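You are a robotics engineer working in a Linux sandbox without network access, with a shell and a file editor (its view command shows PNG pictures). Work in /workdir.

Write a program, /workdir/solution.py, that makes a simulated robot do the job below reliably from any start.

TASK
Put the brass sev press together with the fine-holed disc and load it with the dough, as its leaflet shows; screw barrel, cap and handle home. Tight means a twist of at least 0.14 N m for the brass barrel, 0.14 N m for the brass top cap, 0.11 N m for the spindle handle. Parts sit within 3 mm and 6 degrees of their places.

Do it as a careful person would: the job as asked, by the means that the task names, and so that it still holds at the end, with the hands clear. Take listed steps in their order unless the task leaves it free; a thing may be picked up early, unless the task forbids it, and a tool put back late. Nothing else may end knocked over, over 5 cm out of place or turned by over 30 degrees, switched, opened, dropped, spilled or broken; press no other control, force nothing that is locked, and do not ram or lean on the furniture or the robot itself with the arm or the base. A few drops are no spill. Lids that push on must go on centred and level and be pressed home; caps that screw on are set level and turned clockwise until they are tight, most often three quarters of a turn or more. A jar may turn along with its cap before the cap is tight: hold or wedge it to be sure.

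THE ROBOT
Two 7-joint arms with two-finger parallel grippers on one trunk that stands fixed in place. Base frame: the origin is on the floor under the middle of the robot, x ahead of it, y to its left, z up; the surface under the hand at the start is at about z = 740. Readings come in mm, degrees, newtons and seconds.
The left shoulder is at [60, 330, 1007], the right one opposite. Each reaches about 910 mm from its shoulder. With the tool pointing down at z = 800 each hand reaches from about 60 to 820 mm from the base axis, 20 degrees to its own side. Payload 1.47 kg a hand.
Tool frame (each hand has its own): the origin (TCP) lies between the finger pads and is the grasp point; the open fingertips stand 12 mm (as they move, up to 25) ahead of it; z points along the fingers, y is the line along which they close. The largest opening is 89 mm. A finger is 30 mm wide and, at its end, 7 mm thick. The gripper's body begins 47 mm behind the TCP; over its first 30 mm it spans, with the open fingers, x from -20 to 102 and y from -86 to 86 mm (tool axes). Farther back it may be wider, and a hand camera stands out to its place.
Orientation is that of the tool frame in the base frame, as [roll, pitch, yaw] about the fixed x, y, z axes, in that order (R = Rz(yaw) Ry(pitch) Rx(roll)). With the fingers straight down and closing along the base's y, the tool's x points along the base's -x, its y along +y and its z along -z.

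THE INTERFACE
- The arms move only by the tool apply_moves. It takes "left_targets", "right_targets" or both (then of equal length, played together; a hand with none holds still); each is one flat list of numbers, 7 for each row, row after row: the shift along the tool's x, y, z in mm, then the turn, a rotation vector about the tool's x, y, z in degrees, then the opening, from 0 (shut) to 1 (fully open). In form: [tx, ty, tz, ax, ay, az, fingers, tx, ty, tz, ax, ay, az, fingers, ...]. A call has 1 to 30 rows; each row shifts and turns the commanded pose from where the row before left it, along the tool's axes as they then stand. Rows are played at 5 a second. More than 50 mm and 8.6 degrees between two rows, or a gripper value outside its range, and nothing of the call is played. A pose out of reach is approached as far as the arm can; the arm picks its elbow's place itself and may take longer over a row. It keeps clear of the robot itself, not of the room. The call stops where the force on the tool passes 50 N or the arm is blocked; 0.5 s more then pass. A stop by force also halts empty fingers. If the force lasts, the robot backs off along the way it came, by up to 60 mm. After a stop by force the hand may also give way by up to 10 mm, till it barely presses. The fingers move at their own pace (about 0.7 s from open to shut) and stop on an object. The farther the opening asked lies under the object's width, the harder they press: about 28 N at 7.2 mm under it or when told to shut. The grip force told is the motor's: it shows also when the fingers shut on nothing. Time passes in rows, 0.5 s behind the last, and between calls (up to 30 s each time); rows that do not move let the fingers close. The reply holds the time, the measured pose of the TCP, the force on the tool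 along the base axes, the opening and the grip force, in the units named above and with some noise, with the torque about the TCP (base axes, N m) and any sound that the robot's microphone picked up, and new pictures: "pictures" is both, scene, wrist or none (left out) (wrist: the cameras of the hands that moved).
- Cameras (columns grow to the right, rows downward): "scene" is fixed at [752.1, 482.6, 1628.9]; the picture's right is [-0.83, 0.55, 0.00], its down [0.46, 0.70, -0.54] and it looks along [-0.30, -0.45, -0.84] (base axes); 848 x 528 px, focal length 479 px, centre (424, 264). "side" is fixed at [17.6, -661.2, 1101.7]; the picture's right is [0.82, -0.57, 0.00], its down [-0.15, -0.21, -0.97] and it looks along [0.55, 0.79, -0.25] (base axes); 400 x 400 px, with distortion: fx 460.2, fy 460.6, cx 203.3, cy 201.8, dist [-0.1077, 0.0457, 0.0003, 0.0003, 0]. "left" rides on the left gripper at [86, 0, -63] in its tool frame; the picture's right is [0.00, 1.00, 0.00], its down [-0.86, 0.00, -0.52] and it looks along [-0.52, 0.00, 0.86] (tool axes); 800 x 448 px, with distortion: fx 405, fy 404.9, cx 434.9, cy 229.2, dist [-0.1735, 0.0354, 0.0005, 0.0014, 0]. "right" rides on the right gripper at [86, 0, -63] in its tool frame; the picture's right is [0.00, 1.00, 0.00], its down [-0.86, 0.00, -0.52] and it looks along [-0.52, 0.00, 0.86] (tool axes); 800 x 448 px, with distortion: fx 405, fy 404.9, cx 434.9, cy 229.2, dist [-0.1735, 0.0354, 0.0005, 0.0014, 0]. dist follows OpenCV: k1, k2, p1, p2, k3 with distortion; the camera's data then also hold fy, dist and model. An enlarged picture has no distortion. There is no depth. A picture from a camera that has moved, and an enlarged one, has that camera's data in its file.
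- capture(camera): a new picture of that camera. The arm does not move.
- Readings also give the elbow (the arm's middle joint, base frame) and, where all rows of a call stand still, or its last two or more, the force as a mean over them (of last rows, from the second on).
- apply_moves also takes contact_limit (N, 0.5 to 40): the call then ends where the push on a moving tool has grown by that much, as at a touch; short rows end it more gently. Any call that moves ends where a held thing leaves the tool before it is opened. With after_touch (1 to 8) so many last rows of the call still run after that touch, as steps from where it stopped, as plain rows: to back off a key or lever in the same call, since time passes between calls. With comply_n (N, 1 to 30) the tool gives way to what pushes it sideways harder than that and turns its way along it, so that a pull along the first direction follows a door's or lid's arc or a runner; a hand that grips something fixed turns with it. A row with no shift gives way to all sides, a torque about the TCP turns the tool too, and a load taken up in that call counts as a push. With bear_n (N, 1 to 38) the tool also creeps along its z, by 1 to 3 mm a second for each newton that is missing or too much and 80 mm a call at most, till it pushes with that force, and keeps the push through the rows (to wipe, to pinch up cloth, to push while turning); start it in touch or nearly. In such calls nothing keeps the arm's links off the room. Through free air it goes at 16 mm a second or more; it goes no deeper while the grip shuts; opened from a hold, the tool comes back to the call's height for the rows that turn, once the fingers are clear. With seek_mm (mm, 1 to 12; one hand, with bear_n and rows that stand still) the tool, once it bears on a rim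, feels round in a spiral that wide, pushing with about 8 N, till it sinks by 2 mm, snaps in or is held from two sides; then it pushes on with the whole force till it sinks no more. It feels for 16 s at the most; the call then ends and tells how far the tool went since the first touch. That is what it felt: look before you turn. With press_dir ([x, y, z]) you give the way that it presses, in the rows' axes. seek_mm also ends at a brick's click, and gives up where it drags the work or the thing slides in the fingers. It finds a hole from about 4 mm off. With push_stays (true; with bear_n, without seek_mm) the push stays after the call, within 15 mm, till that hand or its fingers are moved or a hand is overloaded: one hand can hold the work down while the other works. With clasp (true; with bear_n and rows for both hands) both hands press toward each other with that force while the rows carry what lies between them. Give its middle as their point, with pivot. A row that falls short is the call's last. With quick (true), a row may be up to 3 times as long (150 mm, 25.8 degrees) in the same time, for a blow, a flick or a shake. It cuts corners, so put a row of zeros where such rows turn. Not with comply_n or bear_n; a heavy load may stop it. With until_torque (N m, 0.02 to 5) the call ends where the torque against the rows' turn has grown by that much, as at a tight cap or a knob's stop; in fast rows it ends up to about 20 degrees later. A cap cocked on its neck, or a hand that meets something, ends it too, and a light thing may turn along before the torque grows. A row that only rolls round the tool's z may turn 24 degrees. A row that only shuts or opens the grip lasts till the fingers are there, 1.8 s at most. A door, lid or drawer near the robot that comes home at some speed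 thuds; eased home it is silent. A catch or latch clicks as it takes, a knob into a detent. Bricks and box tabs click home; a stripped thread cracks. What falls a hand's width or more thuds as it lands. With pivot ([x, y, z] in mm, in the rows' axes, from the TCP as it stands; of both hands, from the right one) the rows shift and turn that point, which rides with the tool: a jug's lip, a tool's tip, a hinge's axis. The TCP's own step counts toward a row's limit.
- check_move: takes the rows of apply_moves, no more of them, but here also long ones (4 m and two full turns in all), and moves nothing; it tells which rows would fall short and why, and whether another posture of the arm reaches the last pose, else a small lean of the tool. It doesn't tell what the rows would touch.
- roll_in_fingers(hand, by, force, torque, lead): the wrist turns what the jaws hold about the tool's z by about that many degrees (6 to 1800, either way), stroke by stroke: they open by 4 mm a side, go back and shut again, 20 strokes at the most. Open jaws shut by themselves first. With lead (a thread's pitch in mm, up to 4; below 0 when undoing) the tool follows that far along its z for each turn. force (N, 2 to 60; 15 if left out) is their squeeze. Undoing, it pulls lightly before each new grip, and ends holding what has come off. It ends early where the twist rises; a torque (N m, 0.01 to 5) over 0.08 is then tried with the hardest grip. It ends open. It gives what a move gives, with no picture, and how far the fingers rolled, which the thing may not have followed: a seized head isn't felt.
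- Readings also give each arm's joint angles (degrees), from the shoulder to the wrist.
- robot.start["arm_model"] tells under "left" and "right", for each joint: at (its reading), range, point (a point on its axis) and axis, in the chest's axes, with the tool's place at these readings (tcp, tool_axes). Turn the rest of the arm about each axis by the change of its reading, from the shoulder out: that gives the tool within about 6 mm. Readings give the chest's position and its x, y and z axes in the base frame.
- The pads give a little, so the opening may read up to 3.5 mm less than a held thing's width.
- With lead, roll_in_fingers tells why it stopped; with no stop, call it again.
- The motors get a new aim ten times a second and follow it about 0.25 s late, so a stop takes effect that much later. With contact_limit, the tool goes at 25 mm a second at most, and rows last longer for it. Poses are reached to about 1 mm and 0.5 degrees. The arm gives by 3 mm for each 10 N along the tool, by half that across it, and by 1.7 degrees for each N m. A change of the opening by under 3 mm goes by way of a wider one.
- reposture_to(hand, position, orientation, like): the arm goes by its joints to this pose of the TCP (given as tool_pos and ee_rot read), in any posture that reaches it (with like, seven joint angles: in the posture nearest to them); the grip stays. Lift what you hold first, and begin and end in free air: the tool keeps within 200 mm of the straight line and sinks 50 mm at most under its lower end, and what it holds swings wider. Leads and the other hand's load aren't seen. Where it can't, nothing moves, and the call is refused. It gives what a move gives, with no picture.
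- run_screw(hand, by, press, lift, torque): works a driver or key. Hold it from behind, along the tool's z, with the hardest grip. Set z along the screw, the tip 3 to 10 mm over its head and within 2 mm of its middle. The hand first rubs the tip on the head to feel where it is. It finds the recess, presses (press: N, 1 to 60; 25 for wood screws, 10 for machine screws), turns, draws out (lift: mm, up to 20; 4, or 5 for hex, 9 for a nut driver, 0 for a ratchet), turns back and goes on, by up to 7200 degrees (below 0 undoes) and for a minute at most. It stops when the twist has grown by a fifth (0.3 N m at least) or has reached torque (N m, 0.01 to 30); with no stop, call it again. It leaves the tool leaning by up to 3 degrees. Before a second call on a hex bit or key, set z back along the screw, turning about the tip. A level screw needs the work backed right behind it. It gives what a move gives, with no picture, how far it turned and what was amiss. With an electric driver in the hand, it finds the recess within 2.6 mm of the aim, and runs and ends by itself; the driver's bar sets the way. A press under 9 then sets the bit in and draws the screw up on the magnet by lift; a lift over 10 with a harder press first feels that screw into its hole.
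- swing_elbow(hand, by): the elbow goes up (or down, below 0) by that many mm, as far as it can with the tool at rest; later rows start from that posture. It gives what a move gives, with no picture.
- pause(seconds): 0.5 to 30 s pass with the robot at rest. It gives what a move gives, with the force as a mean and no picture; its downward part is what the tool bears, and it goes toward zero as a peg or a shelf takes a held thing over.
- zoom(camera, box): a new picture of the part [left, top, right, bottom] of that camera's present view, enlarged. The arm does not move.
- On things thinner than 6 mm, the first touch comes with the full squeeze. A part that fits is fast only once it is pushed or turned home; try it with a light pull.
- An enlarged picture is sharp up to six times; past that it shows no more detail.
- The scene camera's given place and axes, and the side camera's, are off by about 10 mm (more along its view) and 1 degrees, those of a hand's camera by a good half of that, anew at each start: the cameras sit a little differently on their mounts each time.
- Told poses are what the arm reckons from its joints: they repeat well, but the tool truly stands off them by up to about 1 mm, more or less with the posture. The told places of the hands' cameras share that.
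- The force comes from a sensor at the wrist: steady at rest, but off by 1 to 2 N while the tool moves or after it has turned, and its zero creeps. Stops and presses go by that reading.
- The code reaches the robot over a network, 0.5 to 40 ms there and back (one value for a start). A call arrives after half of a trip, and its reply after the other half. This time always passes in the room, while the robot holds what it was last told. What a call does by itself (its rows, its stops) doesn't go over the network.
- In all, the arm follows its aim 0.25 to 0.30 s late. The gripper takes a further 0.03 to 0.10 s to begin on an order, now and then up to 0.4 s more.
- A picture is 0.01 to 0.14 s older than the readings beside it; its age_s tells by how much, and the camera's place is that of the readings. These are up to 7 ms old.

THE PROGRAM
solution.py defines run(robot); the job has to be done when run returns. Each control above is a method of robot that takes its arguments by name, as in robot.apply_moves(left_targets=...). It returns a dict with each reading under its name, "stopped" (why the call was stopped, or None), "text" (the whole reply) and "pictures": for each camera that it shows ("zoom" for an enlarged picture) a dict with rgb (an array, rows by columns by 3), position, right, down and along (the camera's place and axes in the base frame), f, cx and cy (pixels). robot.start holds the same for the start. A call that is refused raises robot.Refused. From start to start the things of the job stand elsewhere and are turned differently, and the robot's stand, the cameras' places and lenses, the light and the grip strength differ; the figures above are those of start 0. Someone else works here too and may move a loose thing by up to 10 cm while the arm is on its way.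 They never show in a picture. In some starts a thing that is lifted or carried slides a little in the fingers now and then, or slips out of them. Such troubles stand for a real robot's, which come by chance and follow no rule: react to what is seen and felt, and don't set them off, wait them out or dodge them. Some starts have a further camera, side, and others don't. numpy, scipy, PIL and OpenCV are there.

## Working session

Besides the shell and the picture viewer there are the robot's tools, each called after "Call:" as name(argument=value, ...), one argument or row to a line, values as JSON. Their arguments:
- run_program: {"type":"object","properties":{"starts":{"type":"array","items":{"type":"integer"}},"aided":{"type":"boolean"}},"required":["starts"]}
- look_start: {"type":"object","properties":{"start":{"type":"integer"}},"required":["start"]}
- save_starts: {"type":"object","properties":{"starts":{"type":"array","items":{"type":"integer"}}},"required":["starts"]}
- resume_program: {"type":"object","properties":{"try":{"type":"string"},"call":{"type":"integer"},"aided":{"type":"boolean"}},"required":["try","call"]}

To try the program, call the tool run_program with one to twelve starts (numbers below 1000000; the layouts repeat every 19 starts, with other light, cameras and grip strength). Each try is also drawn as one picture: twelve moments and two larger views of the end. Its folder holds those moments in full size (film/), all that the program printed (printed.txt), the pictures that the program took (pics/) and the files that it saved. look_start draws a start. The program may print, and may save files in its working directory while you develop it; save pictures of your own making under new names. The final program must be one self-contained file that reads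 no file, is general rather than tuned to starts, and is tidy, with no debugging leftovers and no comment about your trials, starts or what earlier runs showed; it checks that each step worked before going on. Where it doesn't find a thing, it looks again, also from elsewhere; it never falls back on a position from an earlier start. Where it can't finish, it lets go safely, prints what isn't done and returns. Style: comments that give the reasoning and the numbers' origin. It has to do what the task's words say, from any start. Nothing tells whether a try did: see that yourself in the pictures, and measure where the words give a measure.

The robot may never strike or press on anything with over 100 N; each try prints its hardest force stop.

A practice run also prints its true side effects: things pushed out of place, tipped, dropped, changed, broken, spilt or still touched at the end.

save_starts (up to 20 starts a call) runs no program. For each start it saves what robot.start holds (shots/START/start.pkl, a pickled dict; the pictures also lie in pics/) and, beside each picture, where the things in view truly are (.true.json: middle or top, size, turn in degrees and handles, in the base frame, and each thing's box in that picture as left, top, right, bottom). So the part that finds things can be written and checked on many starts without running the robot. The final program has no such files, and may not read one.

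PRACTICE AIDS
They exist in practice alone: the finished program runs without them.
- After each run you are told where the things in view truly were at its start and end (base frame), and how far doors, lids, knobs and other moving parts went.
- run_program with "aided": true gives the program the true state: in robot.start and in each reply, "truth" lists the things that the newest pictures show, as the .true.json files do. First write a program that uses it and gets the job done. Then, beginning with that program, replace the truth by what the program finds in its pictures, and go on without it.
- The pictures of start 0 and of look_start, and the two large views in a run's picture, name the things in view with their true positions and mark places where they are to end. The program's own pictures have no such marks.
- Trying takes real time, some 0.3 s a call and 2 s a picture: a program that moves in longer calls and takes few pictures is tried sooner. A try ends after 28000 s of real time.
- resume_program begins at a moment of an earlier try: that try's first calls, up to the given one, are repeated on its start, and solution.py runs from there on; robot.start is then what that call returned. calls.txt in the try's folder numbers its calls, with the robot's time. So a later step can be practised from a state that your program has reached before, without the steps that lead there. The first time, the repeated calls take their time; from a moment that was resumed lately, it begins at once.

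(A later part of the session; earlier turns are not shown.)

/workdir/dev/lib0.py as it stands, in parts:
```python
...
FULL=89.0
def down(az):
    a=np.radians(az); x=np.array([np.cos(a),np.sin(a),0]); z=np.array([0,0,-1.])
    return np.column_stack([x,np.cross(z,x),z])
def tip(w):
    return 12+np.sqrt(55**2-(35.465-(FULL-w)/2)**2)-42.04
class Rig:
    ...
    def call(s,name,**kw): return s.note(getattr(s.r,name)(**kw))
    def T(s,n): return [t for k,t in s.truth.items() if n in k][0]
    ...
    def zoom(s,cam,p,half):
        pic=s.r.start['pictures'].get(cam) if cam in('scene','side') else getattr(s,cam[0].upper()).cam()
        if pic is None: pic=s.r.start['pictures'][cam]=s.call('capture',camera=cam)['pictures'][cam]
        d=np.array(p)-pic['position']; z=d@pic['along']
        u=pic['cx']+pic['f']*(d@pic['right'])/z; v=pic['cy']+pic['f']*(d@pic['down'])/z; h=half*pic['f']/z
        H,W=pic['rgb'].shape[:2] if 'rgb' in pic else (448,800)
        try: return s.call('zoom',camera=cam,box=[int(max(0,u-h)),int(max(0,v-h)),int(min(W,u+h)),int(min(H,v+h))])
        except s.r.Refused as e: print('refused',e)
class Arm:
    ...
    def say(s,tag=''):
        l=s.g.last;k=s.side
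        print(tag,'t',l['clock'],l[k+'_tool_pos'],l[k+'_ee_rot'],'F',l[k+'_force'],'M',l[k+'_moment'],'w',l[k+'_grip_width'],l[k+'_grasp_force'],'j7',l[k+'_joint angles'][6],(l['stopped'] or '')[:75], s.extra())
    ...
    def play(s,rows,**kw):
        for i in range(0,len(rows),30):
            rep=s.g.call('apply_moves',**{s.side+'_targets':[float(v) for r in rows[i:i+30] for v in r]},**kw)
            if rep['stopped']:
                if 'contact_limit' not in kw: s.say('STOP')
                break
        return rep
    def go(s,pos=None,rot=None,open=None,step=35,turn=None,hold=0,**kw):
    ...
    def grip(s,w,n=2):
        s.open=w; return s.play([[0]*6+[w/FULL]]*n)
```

```bash
cd /workdir; head -8 runs/007_start0/printed.txt
```

```text
start t 37.8 [432.8, 91.0, 869.0] [-180.0, -0.2, -150.0] F [-0.1, 0.0, -3.0] M [-0.02, 0.04, 0.0] w 53.9 27.7 j7 -117.8  ['4.80 times; it has an f, cx and cy of its own']
     [('barrel', [434.0, 92.0, 832.0], -159.0, 0, 784.0), ('ring', [433.0, 91.0, 775.0], -90.0, 0, 764.0)]
open t 39.0 [432.8, 91.0, 869.0] [-180.0, -0.2, -150.0] F [0.2, 0.2, 0.0] M [-0.03, 0.04, 0.0] w 69.5 0.2 j7 -117.8  []
regrip t 45.9 [432.9, 90.9, 886.4] [179.9, -0.1, 114.1] F [-0.8, 0.8, 2.5] M [-0.05, 0.05, 0.05] w 49.5 27.7 j7 146.9  []
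bear t 47.4 [434.5, 89.8, 883.4] [179.6, 0.4, 114.2] F [-1.9, 0.7, 15.3] M [0.06, 0.08, 0.06] w 49.5 27.4 j7 146.8  []
turn t 49.5 [433.5, 90.2, 881.4] [180.0, -0.4, 26.0] F [-5.8, 2.8, 18.0] M [0.19, 0.26, 0.13] w 49.3 27.2 j7 59.0  []
turn t 51.7 [434.6, 91.0, 880.9] [-179.9, -0.2, -61.7] F [-3.2, 4.2, 17.1] M [-0.05, 0.32, 0.09] w 49.3 27.2 j7 -29.1  []
turn t 53.9 [436.6, 91.0, 880.2] [-179.8, 0.5, -149.6] F [2.1, 2.2, 16.3] M [0.43, 0.19, 0.02] w 49.3 26.8 j7 -116.7  []
```

```bash
cd /workdir; cat >> dev/lib0.py <<'E'
def wrap(a): return (a+180)%360-180
def bearing(a,p): return np.degrees(np.arctan2(p[1]-(330 if a.side=='left' else -330),p[0]-60))
def head(a): return wrap(a.az-bearing(a,a.pos))
def fly(a,p,h=None,open=None,step=35):
    h0=head(a); h=h0 if h is None else h
    t=(h+bearing(a,p))-(h0+bearing(a,a.pos))
    if abs(t)>60:
        n=int(np.ceil(abs(t)/18)); a.play([[0,0,0,0,0,-(h-h0)/n,a.open/FULL]]*n); t-=h-h0
    a.go(p,turn=t,open=open,step=step)
def level(a,p,**k): return a.go(p,down(a.az),**k)
def stt(g,*names,z=None):
    if z is None: g.call('capture',camera='side')
    else: g.zoom('side',[*g.c('ring')[:2],z],70)
    print('    ',[(n,g.T(n)['centre'],g.T(n)['yaw'],g.T(n)['tilt'],g.T(n)['foot_top_z']) for n in names])
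def take(g,a,name,tipz,w,h,squeeze=0,gap=20,high=930):
    for i in range(3):
        c=g.c(name); fly(a,[c[0],c[1],high],h,open=min(FULL,w+gap)); g.zoom(a.side,c,50); c=g.c(name)
        level(a,[c[0],c[1],tipz+tip(w)],step=20); level(a,[c[0],c[1],tipz+tip(w)]); a.grip(squeeze,1); a.say('grip '+name)
        level(a,[c[0],c[1],high],step=15)
        if a.width>w-3 and g.last[a.side+'_grasp_force']>3: a.say('held'); return
def screw(g,a,name,w,z,bear,torque,n=8,**kw):
    for i in range(n):
        h=head(a); k=int((h+140)/12)
        if k>0:
            a.play([[0]*7]*4,bear_n=bear,push_stays=True,**kw); a.say('bear')
            r=a.play([[0,0,0,0,0,12,0]]*k,bear_n=bear,push_stays=True,until_torque=torque,**kw); a.say('turn')
            stt(g,name,'ring')
            if r['stopped']: break
        c=g.c('ring'); p=[c[0],c[1],g.T(name)['foot_top_z'][1]+z+tip(w)]
        a.grip(min(89,w+14),1); level(a,p); k=int((140-head(a))/22)
        a.play([[0,0,0,0,0,-22,a.open/FULL]]*k); level(a,p); a.grip(0,1)
E
cat dev/lib0.py - > solution.py <<'E'
def run(robot):
    g=Rig(robot); L,R=g.L,g.R
    R.go([330,-380,1060])
    ring=g.c('ring')
    take(g,L,'fine',760.5,49,-120,squeeze=44,high=880)
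    fly(L,[*ring[:2],880]); g.zoom('left',ring,45); ring=g.c('ring')
    z=786.7+tip(49)
    level(L,[*ring[:2],z],step=15);level(L,[*ring[:2],z]); stt(g,'fine',z=800); g.zoom('left',[*ring[:2],788],40)
    L.grip(60,1); stt(g,'fine','ring');level(L,[*ring[:2],900]); g.zoom('left',ring,45)
    take(g,L,'barrel',834,50,130)
    fly(L,[*ring[:2],930]); level(L,[*ring[:2],897]);level(L,[*ring[:2],897]); stt(g,'barrel',z=830); g.zoom('left',[*ring[:2],840],60)
    L.go([*ring[:2],880],step=1,contact_limit=4); L.say('touch')
    if L.pos[2]>888:
        L.play([[0]*7]*5,bear_n=10,seek_mm=3); L.say('seek')
    stt(g,'barrel','ring')
    screw(g,L,'barrel',50,-10,30,.25,comply_n=2)
    for k in range(2):
        L.play([[0,0,0,0,0,1,0]]*3+[[0]*7]*2,bear_n=36,push_stays=True); L.say('more');stt(g,'barrel','ring')
    L.grip(70,1); level(L,[*ring[:2],960]); fly(L,[330,400,1060],-100)
    ring=g.c('ring')
    take(g,R,'dough',798,40,120,squeeze=37,high=970)
    fly(R,[*ring[:2],970]); level(R,[*ring[:2],947]);level(R,[*ring[:2],947]); stt(g,'dough',z=880); g.zoom('right',[*ring[:2],900],50)
    R.go([*ring[:2],870+tip(40)],step=5,contact_limit=4); R.say('dough in'); R.grip(55,1); level(R,[*ring[:2],970]); g.zoom('right',[*ring[:2],860],50); stt(g,'dough')
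    take(g,R,'piston',765,14,120,high=940)
    fly(R,[*ring[:2],940]); level(R,[*ring[:2],914]);level(R,[*ring[:2],914]); stt(g,'piston',z=880); g.zoom('right',[*ring[:2],880],40)
    R.go([*ring[:2],870],step=2,contact_limit=4); R.say('piston in');stt(g,'piston','dough',z=880); R.grip(18,1); R.say('open'); level(R,[*ring[:2],950],step=10); g.zoom('right',[*ring[:2],860],50); stt(g,'piston')
    take(g,R,'cap',769,20,130,high=940)
    fly(R,[*ring[:2],940]); level(R,[*ring[:2],918]);level(R,[*ring[:2],918]); stt(g,'cap',z=880); g.zoom('right',[*ring[:2],885],45)
    R.go([*ring[:2],895],step=1,contact_limit=4); R.say('touch');stt(g,'cap','ring')
    R.play([[0]*7]*5,bear_n=10,seek_mm=3); R.say('seek');stt(g,'cap','ring')
    screw(g,R,'cap',20,-7,30,.25)
    R.grip(50,1); level(R,[*ring[:2],980]); g.zoom('right',[*ring[:2],880],45); stt(g,'cap',z=880); ring=g.c('ring')
    c=g.c('spindle')
    take(g,R,'spindle',832,16,90-bearing(R,c),high=1020)
    fly(R,[*ring[:2],1020],130); level(R,[*ring[:2],995]);level(R,[*ring[:2],995]); stt(g,'spindle',z=930); g.zoom('right',[*ring[:2],920],60)
    R.go([*ring[:2],960],step=1,contact_limit=4); R.say('touch');stt(g,'spindle','ring')
    R.play([[0]*7]*5,bear_n=10,seek_mm=3); R.say('seek');stt(g,'spindle','ring')
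    screw(g,R,'spindle',16,-22,15,.2,n=12)
    stt(g,'spindle',z=900)
E
```

```text
(no output)
```

Call:
run_program(
  starts=[8,15],
  aided=true,
)

```text
start 8: the program ran to its end; ended at 365 s after 287 calls; force stops 0; side effects: none; picture: runs/008_start8/film.png
truly, at the start (base frame, mm): brass foot ring middle [472.0, 95.0, 775.0], turned 142.0 degrees; fine-holed disc middle [485.0, 350.0, 763.0], turned -90.0 degrees; gram dough roll middle [348.0, -153.0, 780.0], turned -141.0 degrees; brass piston middle [474.0, -65.0, 762.0], turned 125.0 degrees; brass barrel middle [605.0, 228.0, 797.0], turned 99.0 degrees; brass top cap middle [579.0, -56.0, 763.0], turned -19.0 degrees; spindle handle middle [535.0, -160.0, 802.0], turned -90.0 degrees; slotted disc middle [440.0, 260.0, 763.0], turned -90.0 degrees; blue board middle [465.0, 100.0, 760.0], turned -90.0 degrees; star disc middle [395.0, 350.0, 763.0], turned -90.0 degrees; saffron napkin middle [533.0, -412.0, 760.0], its own corners [[623.0, -338.0, 741.0], [514.0, -367.0, 741.0], [464.0, -400.0, 741.0], [583.0, -479.0, 744.0]], 23% lying open; sev press leaflet middle [777.0, 215.0, 873.0], turned -93.0 degrees
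truly, at the end (base frame, mm): brass foot ring middle [486.0, 179.0, 775.0], turned 85.0 degrees; fine-holed disc middle [487.0, 179.0, 773.0], turned 179.0 degrees; gram dough roll middle [368.0, -88.0, 780.0], turned -141.0 degrees; brass piston middle [493.0, -1.0, 762.0], turned 124.0 degrees; brass barrel middle [486.0, 179.0, 822.0], turned 24.0 degrees; brass top cap middle [598.0, 9.0, 763.0], turned -19.0 degrees; spindle handle middle [586.0, 53.0, 757.0], turned -102.0 degrees; blue board middle [485.0, 165.0, 760.0], turned -90.0 degrees; slotted disc middle [459.0, 324.0, 763.0], turned -90.0 degrees; sev press leaflet middle [777.0, 215.0, 873.0], turned -93.0 degrees; star disc middle [414.0, 414.0, 763.0], turned -90.0 degrees
 775.0]), ('dough', [348.0, -153.0, 780.0], -141.0, 0, [750.0, 810.0])]
open t 148.2 [385.1, -49.5, 940.1] [176.7, -1.6, -86.7] F [-0.2, -0.3, 0.3] M [0.06, -0.02, 0.0] w 18.1 0.1 j7 -175.5  []
     [('piston', [474.0, -65.0, 762.0], 125.0, 0, [750.0, 775.0])]
grip cap t 153.8 [387.0, -48.0, 938.1] [176.7, -1.6, -87.2] F [-0.4, 0.1, 0.2] M [0.0, -0.07, 0.01] w 0.0 17.8 j7 -175.4  []
grip cap t 159.3 [389.7, -49.7, 935.3] [176.2, -1.8, -87.6] F [0.0, 0.1, 0.3] M [0.0, 0.0, 0.0] w 0.0 17.8 j7 -175.5  []
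grip cap t 164.9 [392.0, -49.9, 935.2] [176.4, -2.2, -88.1] F [-0.4, 0.0, 0.4] M [0.01, -0.05, 0.0] w 0.0 17.4 j7 -175.3  []
     [('cap', [579.0, -56.0, 763.0], -19.0, 0, [750.0, 776.0])]
touch t 202.6 [454.5, 1.8, 833.0] [167.4, -9.2, -101.0] F [0.0, 0.0, -0.4] M [0.0, 0.01, -0.01] w 0.0 18.0 j7 -175.5  []
     [('cap', [579.0, -56.0, 763.0], -19.0, 0, [750.0, 776.0]), ('ring', [459.0, 89.0, 775.0], 84.0, 0, [764.0, 786.0])]
seek t 220.3 [433.8, 0.1, 776.4] [167.3, -8.7, -99.6] F [-6.4, -4.2, 11.4] M [0.13, 0.03, 0.08] w 0.0 18.1 j7 -175.5  ['right hand out of reach, approached as far as the arm can: row 5 (row 5: joint 7 at its end (1 is at the shoulder); short by 0.0 mm and 0.0 degrees)', 'the right tool went since the first touch: [-5.9, 5.5, -0.1]']
     [('cap', [579.0, -56.0, 763.0], -19.0, 0, [750.0, 776.0]), ('ring', [461.0, 91.0, 775.0], 86.0, 0, [764.0, 786.0])]
     [('cap', [598.0, 9.0, 763.0], -19.0, 0, [750.0, 776.0])]
grip spindle t 268.1 [554.2, -93.9, 857.0] [-179.9, 0.0, -120.2] F [-0.4, 0.0, -0.3] M [0.0, -0.06, 0.0] w 15.9 22.0 j7 -171.1  []
held t 270.9 [555.7, -94.2, 1020.1] [-179.9, 0.0, -120.2] F [-0.2, 0.0, -1.5] M [-0.01, -0.04, 0.0] w 15.9 21.7 j7 -174.1  []
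     [('spindle', [515.0, 63.0, 950.0], -117.0, 0, [898.0, 1002.0])]
touch t 297.3 [541.4, 82.7, 997.0] [178.4, 5.9, -125.3] F [0.1, 0.4, -0.7] M [-0.06, 0.02, -0.01] w 15.9 21.9 j7 -165.8  ['right hand out of reach, approached as far as the arm can: row 3 (row 3: joint 1 at its end (1 is at the shoulder); short by 3.0 mm and 0.0 degrees)']
     [('spindle', [543.0, 87.0, 942.0], -126.0, 6, [887.0, 998.0]), ('ring', [486.0, 179.0, 775.0], 85.0, 0, [764.0, 786.0])]
seek t 309.8 [544.7, 90.8, 917.7] [178.4, 6.0, -125.3] F [0.1, 0.1, -0.6] M [-0.01, 0.02, -0.01] w 15.9 22.1 j7 -163.3  []
     [('spindle', [546.0, 95.0, 863.0], -126.0, 6, [808.0, 919.0]), ('ring', [486.0, 179.0, 775.0], 85.0, 0, [764.0, 786.0])]
     [('spindle', [586.0, 53.0, 757.0], -102.0, 88, [745.0, 768.0])]

start 15: the program ran to its end; ended at 398 s after 300 calls; force stops 15, the hardest at 78 N; side effects: none; picture: runs/008_start15/film.png
truly, at the start (base frame, mm): brass foot ring middle [516.0, -16.0, 775.0], turned -118.0 degrees; fine-holed disc middle [533.0, 224.0, 763.0], turned -91.0 degrees; gram dough roll middle [373.0, -104.0, 780.0], turned 144.0 degrees; brass piston middle [400.0, -253.0, 762.0], turned 17.0 degrees; brass barrel middle [419.0, 87.0, 797.0], turned -93.0 degrees; brass top cap middle [635.0, -143.0, 763.0], turned 96.0 degrees; spindle handle middle [571.0, -287.0, 802.0], turned -91.0 degrees; slotted disc middle [486.0, 135.0, 763.0], turned -91.0 degrees; saffron napkin middle [583.0, -512.0, 760.0], its own corners [[673.0, -437.0, 741.0], [564.0, -467.0, 741.0], [514.0, -500.0, 741.0], [634.0, -579.0, 744.0]], 23% lying open; star disc middle [443.0, 226.0, 763.0], turned -91.0 degrees; blue board middle [507.0, -26.0, 760.0],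 turned -91.0 degrees
truly, at the end (base frame, mm): brass foot ring middle [543.0, -261.0, 779.0], turned -97.0 degrees; fine-holed disc middle [544.0, -261.0, 778.0], turned -97.0 degrees; gram dough roll middle [373.0, -104.0, 780.0], turned 144.0 degrees; brass piston middle [400.0, -253.0, 762.0], turned 17.0 degrees; brass barrel middle [497.0, -247.0, 778.0], turned -104.0 degrees; brass top cap middle [635.0, -143.0, 763.0], turned 96.0 degrees; spindle handle middle [574.0, -289.0, 802.0], turned -120.0 degrees; blue board middle [508.0, -26.0, 760.0], turned -91.0 degrees; saffron napkin middle [583.0, -512.0, 760.0], its own corners [[673.0, -437.0, 741.0], [564.0, -467.0, 741.0], [514.0, -500.0, 741.0], [634.0, -579.0, 744.0]], 23% lying open; star disc middle [443.0, 226.0, 763.0], turned -91.0 degrees; slotted disc middle [486.0, 135.0, 763.0], turned -91.0 degrees; red checked tea towel middle [809.0, -545.0, 767.0], its own corners [[935.0, -580.0, 745.0], [833.0, -544.0, 741.0], [670.0, -505.0, 743.0], [807.0, -472.0, 741.0]], 18% lying open
ol passed its limit at 78 ['stops so far: 11, the hardest at 78 N']
STOP t 290.8 [574.3, -286.4, 935.4] [-179.0, 2.6, -139.9] F [-3.1, 0.7, 4.1] M [-0.06, 0.25, 0.01] w 1.5 0.0 j7 -168.5 stopped in row 3 (right hand): the force on the tool passed its limit at 76 ['stops so far: 12, the hardest at 78 N']
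grip spindle t 291.8 [574.3, -286.3, 933.6] [-178.9, 2.7, -139.8] F [-0.2, 0.3, -0.3] M [-0.03, -0.04, 0.01] w 0.0 14.2 j7 -168.5  ['stops so far: 12, the hardest at 78 N']
STOP t 297.1 [571.4, -285.7, 982.2] [-179.0, 2.3, -133.4] F [-0.1, 0.0, 5.5] M [-0.14, -0.13, 0.01] w 34.5 0.4 j7 -174.6 stopped in row 6 (right hand): the force on the tool passed its limit at 58 ['stops so far: 13, the hardest at 78 N']
STOP t 298.6 [574.2, -286.9, 914.7] [-178.8, 2.0, -133.4] F [1.0, -2.2, 3.1] M [-0.1, -0.15, 0.06] w 43.2 7.4 j7 -175.1 stopped in row 4 (right hand): the force on the tool passed its limit at 50 ['stops so far: 14, the hardest at 78 N']
grip spindle t 304.2 [574.5, -288.4, 915.2] [-178.6, 2.1, -133.6] F [1.7, -2.3, 3.5] M [-0.34, -0.14, 0.02] w 42.3 11.8 j7 -175.0  ['stops so far: 14, the hardest at 78 N']
STOP t 305.4 [572.7, -285.8, 947.0] [-178.8, 1.5, -133.6] F [-1.1, 1.5, 10.6] M [-0.07, 0.08, 0.0] w 9.9 22.8 j7 -174.7 stopped in row 4 (right hand): the held thing left the tool; the commanded  ['stops so far: 14, the hardest at 78 N']
STOP t 310.7 [577.6, -288.2, 876.0] [-179.4, 0.7, -133.9] F [0.2, 0.6, 0.8] M [-0.06, 0.03, 0.02] w 35.7 0.1 j7 -175.5 stopped in row 1 (right hand): the force on the tool passed its limit at 56 ['stops so far: 15, the hardest at 78 N']
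grip spindle t 311.9 [578.2, -287.8, 878.5] [-179.4, 0.9, -133.8] F [-0.3, 0.1, 8.0] M [-0.04, 0.05, 0.02] w 0.0 16.0 j7 -175.6  ['stops so far: 15, the hardest at 78 N']
     [('spindle', [574.0, -289.0, 802.0], -120.0, 4, [750.0, 855.0])]
touch t 327.6 [536.9, -14.3, 960.5] [179.9, -0.1, -121.3] F [0.3, -0.1, -0.1] M [0.01, 0.07, 0.0] w 0.0 16.0 j7 -165.4  ['stops so far: 15, the hardest at 78 N']
     [('spindle', [574.0, -289.0, 802.0], -120.0, 4, [750.0, 855.0]), ('ring', [543.0, -261.0, 779.0], -97.0, 92, [745.0, 813.0])]
seek t 340.3 [536.8, -14.5, 880.1] [179.9, -0.1, -121.3] F [0.1, 0.3, 0.5] M [-0.04, 0.02, -0.01] w 0.0 16.1 j7 -164.8  ['stops so far: 15, the hardest at 78 N']
     [('spindle', [574.0, -289.0, 802.0], -120.0, 4, [750.0, 855.0]), ('ring', [543.0, -261.0, 779.0], -97.0, 92, [745.0, 813.0])]
     [('spindle', [574.0, -289.0, 802.0], -120.0, 4, [750.0, 855.0])]
```

```bash
cd /workdir; cat runs/008_start8/printed.txt | sed 's/\.0\b//g; s/ \[\]//; s/, /,/g'
```

```text
grip fine t 9.1 [485.1,350.9,782.2] [-179.9,0.2,-117.4] F [-0.3,-0.1,0.1] M [0.03,-0.06,0] w 48.3 7.9 j7 -95.1 
held t 11 [484.8,349.8,881] [180,-0.1,-117.5] F [-0.4,-0.3,-0.6] M [0.03,-0.07,0] w 48.3 7.7 j7 -108.5 
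     [('fine',[471,94,792],-122,1,[790,793])]
     [('fine',[472,95,773],-124,0,[772,774]),('ring',[472,95,775],142,0,[764,786])]
grip barrel t 26.9 [604.9,226.9,856.6] [179.8,0.2,119.4] F [0,-0.3,-0.1] M [0.04,-0.03,-0.01] w 50 21.9 j7 92.4 
held t 28.5 [605.4,227.6,929.9] [-180,0.1,119.4] F [-0.1,-0.4,-3.1] M [0.03,-0.05,0] w 50 21.9 j7 94.8 
     [('barrel',[472,97,838],80,0,[790,885])]
touch t 34.4 [472.2,94.4,890.8] [-180,-0.3,100.2] F [-0.2,0.1,-3.1] M [-0.02,-0.02,0] w 50 21.8 j7 88.3 stopped in row 10 (left hand): the force on the tool changed by as much as 
seek t 51.7 [471.4,95.7,883.7] [-179.9,0.3,101] F [-1.6,-2.8,6] M [-0.03,0.1,0.01] w 50 21.9 j7 89.2  ['the left tool went since the first touch: [-0.2,0.7,-1.6]']
     [('barrel',[471,96,826],81,0,[779,874]),('ring',[471,96,775],147,0,[764,786])]
bear t 53.1 [471.3,95.7,881.7] [-180,0.2,101] F [-4.6,0.2,25.4] M [-0.05,0.31,-0.02] w 50 22.1 j7 89.1 
turn t 58.1 [472.2,96.5,880.1] [-179.8,-1.3,-162.7] F [2.4,0.6,25] M [0.31,0.1,0.04] w 50 21.7 j7 -143.3 
     [('barrel',[471,96,825],176,0,[777,872]),('ring',[471,96,775],147,0,[764,786])]
STOP t 60 [468.7,98.3,877.2] [179.2,-0.4,-163] F [0,0.2,0] M [-0.02,0.01,0] w 63.7 0.1 j7 -141.4 stopped in row 1 (left hand): the held thing left the tool; the commanded p
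bear t 66.8 [471.9,95.8,880] [-180,0,101.2] F [-6.4,1.9,27.3] M [0.1,0.34,0.01] w 49.1 21.7 j7 94.1 
turn t 71.8 [474,102.4,879] [-179.1,-0.6,-162.6] F [6.4,-2.2,29.1] M [0.15,0.07,0.02] w 49.1 22.4 j7 -141.5 
     [('barrel',[470,100,824],-99,1,[775,872]),('ring',[471,100,775],144,1,[764,787])]
STOP t 74.3 [467.5,103.3,874.8] [179.1,-0.7,-163.2] F [0.1,0.2,0.1] M [-0.02,0.02,0] w 78.3 0.1 j7 -140.4 stopped in row 1 (left hand): the held thing left the tool; the commanded p
bear t 80.9 [471.8,99.8,878.4] [-179.9,-0.1,100.9] F [-6.4,0.5,26.6] M [0.21,0.16,0.02] w 49.1 21.4 j7 101.2 
STOP t 87.1 [463.9,99.4,876.7] [180,-6.7,-126] F [-1.5,1.1,1.3] M [0.02,0.01,-0.02] w 49.1 21.4 j7 -110.5 stopped in row 20 (left hand): the torque grew by the amount asked; the com
turn t 87.1 [463.9,99.4,876.7] [180,-6.7,-126] F [-1.5,1.1,1.3] M [0.02,0.01,-0.02] w 49.1 21.4 j7 -110.5 stopped in row 20 (left hand): the torque grew by the amount asked; the com
     [('barrel',[457,90,822],27,0,[775,870]),('ring',[457,90,775],87,0,[764,786])]
more t 88.7 [466.6,98.1,876.5] [-179.9,-7.3,-128.5] F [-11.4,9.5,38.3] M [0.17,0.73,-0.04] w 49.7 20.9 j7 -114.2 
     [('barrel',[459,89,822],25,0,[775,870]),('ring',[459,89,775],85,0,[764,786])]
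more t 90.2 [467,97.7,876.5] [-179.7,-7.4,-131.1] F [-9,7.6,37.4] M [0.35,0.94,0.1] w 49.7 22.1 j7 -116.9 
     [('barrel',[459,89,822],23,0,[775,870]),('ring',[459,89,775],84,0,[764,786])]
grip dough t 101.9 [335.9,-285.8,1004.1] [-180,-0.2,-84.1] F [-0.3,-0.2,0.1] M [0.01,0.02,0.01] w 36.7 0.1 j7 -175.4 
grip dough t 109.2 [345.9,-151.9,964.3] [179.9,-0.5,-81.2] F [-0.1,-0.3,0.1] M [0.03,0.04,0.02] w 36.7 0.1 j7 -175 
grip dough t 115.6 [346.2,-152.1,966] [179.4,-0.2,-81.2] F [-0.6,-0.4,0] M [0.05,-0.02,0.01] w 36.7 0.1 j7 -175.1 
     [('dough',[348,-153,780],-141,0,[750,810])]
dough in t 121 [362.3,-104.5,966.5] [179.9,-0.5,-81.7] F [0.2,-0.3,-0.1] M [0.04,0.01,0.01] w 36.7 0.1 j7 -175.4  ['right hand out of reach,approached as far as the arm can: row 3 (row 3: joint 2,7 at its end (1 is at the shoulder); short by 6 mm and 0 degrees)']
     [('dough',[348,-153,780],-141,0,[750,810])]
grip piston t 127.3 [366.9,-93.4,963.8] [179.4,-1.2,-82.6] F [-0.2,0.2,0.1] M [-0.04,-0.05,0] w 0 17.8 j7 -175.1 
grip piston t 132.9 [370.5,-91.9,959.9] [178.7,-1.2,-83.2] F [-0.1,0.1,-0.3] M [-0.01,-0.03,-0.01] w 0 18.2 j7 -175.4 
grip piston t 137.9 [373.2,-90.5,954.9] [178.3,-1.3,-84.2] F [0,0.1,-0.2] M [-0.01,-0.01,0] w 0 18 j7 -175.3 
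     [('piston',[474,-65,762],125,0,[750,775])]
piston in t 147.2 [385.2,-49.8,940] [176.6,-1.4,-86.7] F [-0.2,0,0.1] M [0.01,-0.03,0] w 0 17.6 j7 -175.6  ['right hand out of reach,approached as far as the arm can: row 5 (row 5: joint 1,2,7 at its end (1 is at the shoulder); short by 3 mm and 1 degrees)']
     [('piston',[474,-65,762],125,0,[750,775]),('dough',[348,-153,780],-141,0,[750,810])]
open t 148.2 [385.1,-49.5,940.1] [176.7,-1.6,-86.7] F [-0.2,-0.3,0.3] M [0.06,-0.02,0] w 18.1 0.1 j7 -175.5 
     [('piston',[474,-65,762],125,0,[750,775])]
grip cap t 153.8 [387,-48,938.1] [176.7,-1.6,-87.2] F [-0.4,0.1,0.2] M [0,-0.07,0.01] w 0 17.8 j7 -175.4 
grip cap t 159.3 [389.7,-49.7,935.3] [176.2,-1.8,-87.6] F [0,0.1,0.3] M [0,0,0] w 0 17.8 j7 -175.5 
grip cap t 164.9 [392,-49.9,935.2] [176.4,-2.2,-88.1] F [-0.4,0,0.4] M [0.01,-0.05,0] w 0 17.4 j7 -175.3 
     [('cap',[579,-56,763],-19,0,[750,776])]
touch t 202.6 [454.5,1.8,833] [167.4,-9.2,-101] F [0,0,-0.4] M [0,0.01,-0.01] w 0 18 j7 -175.5 
     [('cap',[579,-56,763],-19,0,[750,776]),('ring',[459,89,775],84,0,[764,786])]
seek t 220.3 [433.8,0.1,776.4] [167.3,-8.7,-99.6] F [-6.4,-4.2,11.4] M [0.13,0.03,0.08] w 0 18.1 j7 -175.5  ['right hand out of reach,approached as far as the arm can: row 5 (row 5: joint 7 at its end (1 is at the shoulder); short by 0 mm and 0 degrees)','the right tool went since the first touch: [-5.9,5.5,-0.1]']
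     [('cap',[579,-56,763],-19,0,[750,776]),('ring',[461,91,775],86,0,[764,786])]
     [('cap',[598,9,763],-19,0,[750,776])]
grip spindle t 268.1 [554.2,-93.9,857] [-179.9,0,-120.2] F [-0.4,0,-0.3] M [0,-0.06,0] w 15.9 22 j7 -171.1 
held t 270.9 [555.7,-94.2,1020.1] [-179.9,0,-120.2] F [-0.2,0,-1.5] M [-0.01,-0.04,0] w 15.9 21.7 j7 -174.1 
     [('spindle',[515,63,950],-117,0,[898,1002])]
touch t 297.3 [541.4,82.7,997] [178.4,5.9,-125.3] F [0.1,0.4,-0.7] M [-0.06,0.02,-0.01] w 15.9 21.9 j7 -165.8  ['right hand out of reach,approached as far as the arm can: row 3 (row 3: joint 1 at its end (1 is at the shoulder); short by 3 mm and 0 degrees)']
     [('spindle',[543,87,942],-126,6,[887,998]),('ring',[486,179,775],85,0,[764,786])]
seek t 309.8 [544.7,90.8,917.7] [178.4,6,-125.3] F [0.1,0.1,-0.6] M [-0.01,0.02,-0.01] w 15.9 22.1 j7 -163.3 
     [('spindle',[546,95,863],-126,6,[808,919]),('ring',[486,179,775],85,0,[764,786])]
     [('spindle',[586,53,757],-102,88,[745,768])]
```

```bash
cd /workdir; cat > pr.sh <<'E'
sed 's/\.0\b//g; s/ \[\]//; s/, /,/g; s/stopped in row//' "$@"
E
sh pr.sh runs/008_start15/printed.txt | head -26 | tail -22 | cut -c1-170
sed -i "s/^def head(a).*/def head(a):\n    j=a.g.last[a.side+'_joint angles'][6]*(1 if a.side=='left' else -1)\n    return j+wrap(a.az-bearing(a,a.pos)-j)/" dev/lib0.py
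python3 - <<'E'
s=open('dev/lib0.py').read()
s=s.replace("a.say('held'); return\n","a.say('held'); return\n    raise SystemError('no grip')\n")
s=s.replace("a.grip(min(89,w+14),1); level(a,p);","a.play([[0,0,-1.2,0,0,0,0]]*int(bear*.3/1.2)); a.say('eased'); a.grip(min(89,w+14),1); level(a,p);")
s=s.replace("            if r['stopped']: break\n        c=g.c","            if r['stopped']: return\n        c=g.c")
open('dev/lib0.py','w').write(s)
m=open('solution.py').read(); m=m[m.index('def run(robot)'):].replace(',comply_n=2','').replace('R.go([330,-380,1060])','fly(R,[330,-380,1060],130)')
m=m.replace("    L.grip(70,1); level(L","    L.play([[0,0,-1.2,0,0,0,0]]*8); L.say('eased'); L.grip(70,1); level(L")
open('dev/main1.py','w').write(m)
open('solution.py','w').write(s+m)
E
```

```text
grip barrel t 26 [418.5,86.5,855.8] [-179.8,0,96] F [0.6,0,0.4] M [0.02,0.02,-0.04] w 49.2 23.1 j7 124.2 
held t 27.6 [418.8,87.2,930.4] [-180,0.1,96.1] F [0.2,0.2,-2.8] M [-0.01,0.01,-0.04] w 49.2 22.9 j7 137.9 
     [('barrel',[516,-15,838],-96,0,[790,886])]
touch t 34.6 [515.8,-16.6,884.6] [-179.9,0,92.9] F [0.1,-0.1,-2.1] M [-0.03,0.1,0] w 49.2 22.2 j7 111  16 (left hand): the force on the tool changed by as much as 
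     [('barrel',[516,-16,826],-96,0,[779,874]),('ring',[516,-16,775],-118,0,[764,786])]
bear t 36.1 [518.1,-17.9,881.5] [179.5,0.5,92.9] F [-2.1,1.1,21.2] M [0.1,0.23,0.01] w 49.2 22.8 j7 110.7 
turn t 41.1 [519.7,-16.5,879.4] [-179.9,0.4,-170.8] F [2.9,-1.1,26.3] M [0.13,0.01,0.06] w 49.2 22.1 j7 -132.9 
     [('barrel',[519,-17,825],0,0,[777,872]),('ring',[519,-17,775],-119,0,[764,786])]
STOP t 44.4 [516.4,-14,873.9] [179.3,-0.9,-171.2] F [0.3,0.1,-0.3] M [-0.04,0.05,0.04] w 64.5 0.1 j7 -133.4  1 (left hand): the held thing left the tool; the commanded p
bear t 51.4 [520.4,-18.8,879.7] [-179.9,0.5,92.8] F [-5,2.4,23] M [0.22,0.34,0.03] w 49.2 22.7 j7 114.6 
turn t 56.4 [524,-11,878.8] [-179,0.8,-170.7] F [7,-4.6,28.3] M [-0.12,0.06,0.09] w 49.5 22.8 j7 -131.5 
     [('barrel',[519,-13,824],90,1,[775,872]),('ring',[520,-14,776],-123,1,[764,787])]
STOP t 59.3 [516.9,-8.6,872.6] [178.8,-0.8,-171.1] F [-0.1,-0.1,-0.4] M [-0.01,-0.01,0.02] w 63.9 0 j7 -131.2  1 (left hand): the held thing left the tool; the commanded 
bear t 66.1 [521.5,-14.4,878.7] [-180,0.5,93] F [-4.5,2.6,24.6] M [0.06,0.38,-0.01] w 49.2 22.2 j7 118 
turn t 71.1 [521.5,-14.6,877.2] [179.8,0.6,-170.7] F [0.5,1.2,30] M [-0.25,-0.03,0.11] w 49.2 23.1 j7 -127.7 
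     [('barrel',[522,-15,822],-53,0,[775,870]),('ring',[522,-15,775],-99,0,[764,786])]
STOP t 73.9 [518.3,-10,871.4] [179,-0.7,-171.1] F [0.1,0.2,-0.1] M [-0.04,0.01,0.04] w 67.2 0.1 j7 -128.5  1 (left hand): the held thing left the tool; the commanded p
bear t 80.8 [522.9,-16.1,877.2] [179.9,0.2,93.1] F [-4.3,2.9,23.1] M [0.16,0.46,0.07] w 49.5 22.3 j7 121.3 
STOP t 82.5 [522.8,-15.6,877] [-179.8,-0.8,52.5] F [-1.1,0.5,1] M [0.04,0.02,-0.03] w 49.5 22.7 j7 84.3  4 (left hand): the torque grew by the amount asked; the comm
turn t 82.5 [522.8,-15.6,877] [-179.8,-0.8,52.5] F [-1.1,0.5,1] M [0.04,0.02,-0.03] w 49.5 22.7 j7 84.3  4 (left hand): the torque grew by the amount asked; the comm
     [('barrel',[527,-10,822],-99,0,[775,870]),('ring',[527,-10,775],-121,0,[764,786])]
more t 84.2 [526.8,-17.4,877] [-179.9,-0.9,50.3] F [-10.3,7.2,35.7] M [0.63,0.48,0.19] w 49.5 22 j7 82.1 
```

Call:
run_program(
  starts=[8],
  aided=true,
)

```text
start 8: the program ran to its end; ended at 408 s after 255 calls; force stops 3, the hardest at 76 N; side effects: none; picture: runs/009_start8/film.png
truly, at the start (base frame, mm): brass foot ring middle [472.0, 95.0, 775.0], turned 142.0 degrees; fine-holed disc middle [485.0, 350.0, 763.0], turned -90.0 degrees; gram dough roll middle [348.0, -153.0, 780.0], turned -141.0 degrees; brass piston middle [474.0, -65.0, 762.0], turned 125.0 degrees; brass barrel middle [605.0, 228.0, 797.0], turned 99.0 degrees; brass top cap middle [579.0, -56.0, 763.0], turned -19.0 degrees; spindle handle middle [535.0, -160.0, 802.0], turned -90.0 degrees; slotted disc middle [440.0, 260.0, 763.0], turned -90.0 degrees; blue board middle [465.0, 100.0, 760.0], turned -90.0 degrees; star disc middle [395.0, 350.0, 763.0], turned -90.0 degrees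; saffron napkin middle [533.0, -412.0, 760.0], its own corners [[623.0, -338.0, 741.0], [514.0, -367.0, 741.0], [464.0, -400.0, 741.0], [583.0, -479.0, 744.0]], 23% lying open; sev press leaflet middle [777.0, 215.0, 873.0], turned -93.0 degrees
truly, at the end (base frame, mm): brass foot ring middle [657.0, 57.0, 770.0], turned -9.0 degrees; fine-holed disc middle [657.0, 55.0, 769.0], turned -14.0 degrees; gram dough roll middle [666.0, 96.0, 766.0], turned -19.0 degrees; brass piston middle [617.0, 149.0, 762.0], turned 157.0 degrees; brass barrel middle [667.0, 103.0, 768.0], turned 165.0 degrees; brass top cap middle [495.0, 95.0, 777.0], turned -29.0 degrees; spindle handle middle [712.0, 185.0, 786.0], turned -86.0 degrees; sev press leaflet middle [794.0, 218.0, 873.0], turned -89.0 degrees; blue board middle [465.0, 100.0, 760.0], turned -90.0 degrees; star disc middle [395.0, 350.0, 763.0], turned -90.0 degrees; slotted disc middle [440.0, 260.0, 763.0], turned -90.0 degrees
347.9 [670.5, 45.1, 823.4] [179.4, 0.2, 157.3] F [-0.5, -2.2, 10.2] M [0.03, 0.14, 0.02] w 0.0 16.0 j7 -120.9  ['stops so far: 3, the hardest at 76 N']
turn t 353.6 [671.5, 44.8, 822.3] [-179.3, 0.6, -106.7] F [0.0, -2.3, 13.1] M [0.02, -0.02, 0.02] w 0.0 18.3 j7 132.3  ['stops so far: 3, the hardest at 76 N']
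     [('spindle', [712.0, 182.0, 786.0], -85.0, 146, [738.0, 835.0]), ('ring', [665.0, 52.0, 770.0], -9.0, 92, [728.0, 812.0])]
eased t 354.8 [671.0, 44.9, 822.5] [-179.1, 0.7, -106.7] F [0.3, -1.8, 10.8] M [0.0, 0.03, 0.01] w 0.0 17.8 j7 132.3  ['stops so far: 3, the hardest at 76 N']
bear t 364.0 [666.5, 51.2, 823.5] [179.7, 0.1, 157.2] F [-0.6, -2.1, 10.3] M [-0.01, 0.13, 0.03] w 0.0 16.0 j7 -120.4  ['stops so far: 3, the hardest at 76 N']
turn t 369.3 [668.4, 50.9, 822.9] [-179.1, 0.0, -106.7] F [0.3, -3.4, 14.6] M [-0.08, 0.07, 0.01] w 0.0 18.1 j7 133.7  ['stops so far: 3, the hardest at 76 N']
     [('spindle', [712.0, 183.0, 786.0], -85.0, 146, [738.0, 835.0]), ('ring', [663.0, 53.0, 769.0], -10.0, 91, [727.0, 811.0])]
eased t 370.5 [668.0, 50.8, 822.9] [-179.2, 0.4, -106.8] F [0.7, -2.1, 10.6] M [0.0, -0.01, 0.0] w 0.0 17.8 j7 133.4  ['stops so far: 3, the hardest at 76 N']
bear t 379.4 [664.4, 52.9, 823.3] [179.9, 0.3, 157.3] F [-0.6, -1.7, 9.8] M [-0.09, 0.11, 0.03] w 0.0 16.0 j7 -120.0  ['stops so far: 3, the hardest at 76 N']
turn t 384.4 [666.3, 52.4, 822.9] [-179.1, -0.1, -106.6] F [1.4, -3.2, 15.2] M [-0.06, -0.06, 0.0] w 0.0 18.0 j7 133.6  ['stops so far: 3, the hardest at 76 N']
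     [('spindle', [712.0, 184.0, 786.0], -85.0, 146, [738.0, 835.0]), ('ring', [662.0, 54.0, 769.0], -10.0, 91, [727.0, 811.0])]
eased t 385.5 [665.5, 52.7, 822.8] [-179.2, 0.1, -106.7] F [1.1, -2.1, 11.4] M [-0.06, -0.03, -0.01] w 0.0 17.9 j7 133.6  ['stops so far: 3, the hardest at 76 N']
bear t 394.3 [664.0, 53.3, 823.4] [179.5, 0.3, 157.4] F [-0.4, -1.9, 10.2] M [0.01, 0.11, 0.01] w 0.0 16.5 j7 -119.7  ['stops so far: 3, the hardest at 76 N']
turn t 399.2 [666.1, 52.9, 822.5] [-179.1, 0.4, -106.7] F [0.6, -3.0, 14.3] M [-0.05, -0.03, 0.01] w 0.0 17.9 j7 133.5  ['stops so far: 3, the hardest at 76 N']
     [('spindle', [712.0, 184.0, 786.0], -86.0, 146, [738.0, 835.0]), ('ring', [663.0, 55.0, 769.0], -10.0, 91, [727.0, 811.0])]
eased t 400.4 [666.0, 52.9, 822.6] [-179.5, 0.4, -106.8] F [1.5, -2.0, 10.2] M [-0.02, 0.01, -0.01] w 0.0 18.2 j7 133.6  ['stops so far: 3, the hardest at 76 N']
     [('spindle', [712.0, 185.0, 786.0], -86.0, 146, [738.0, 835.0])]
```

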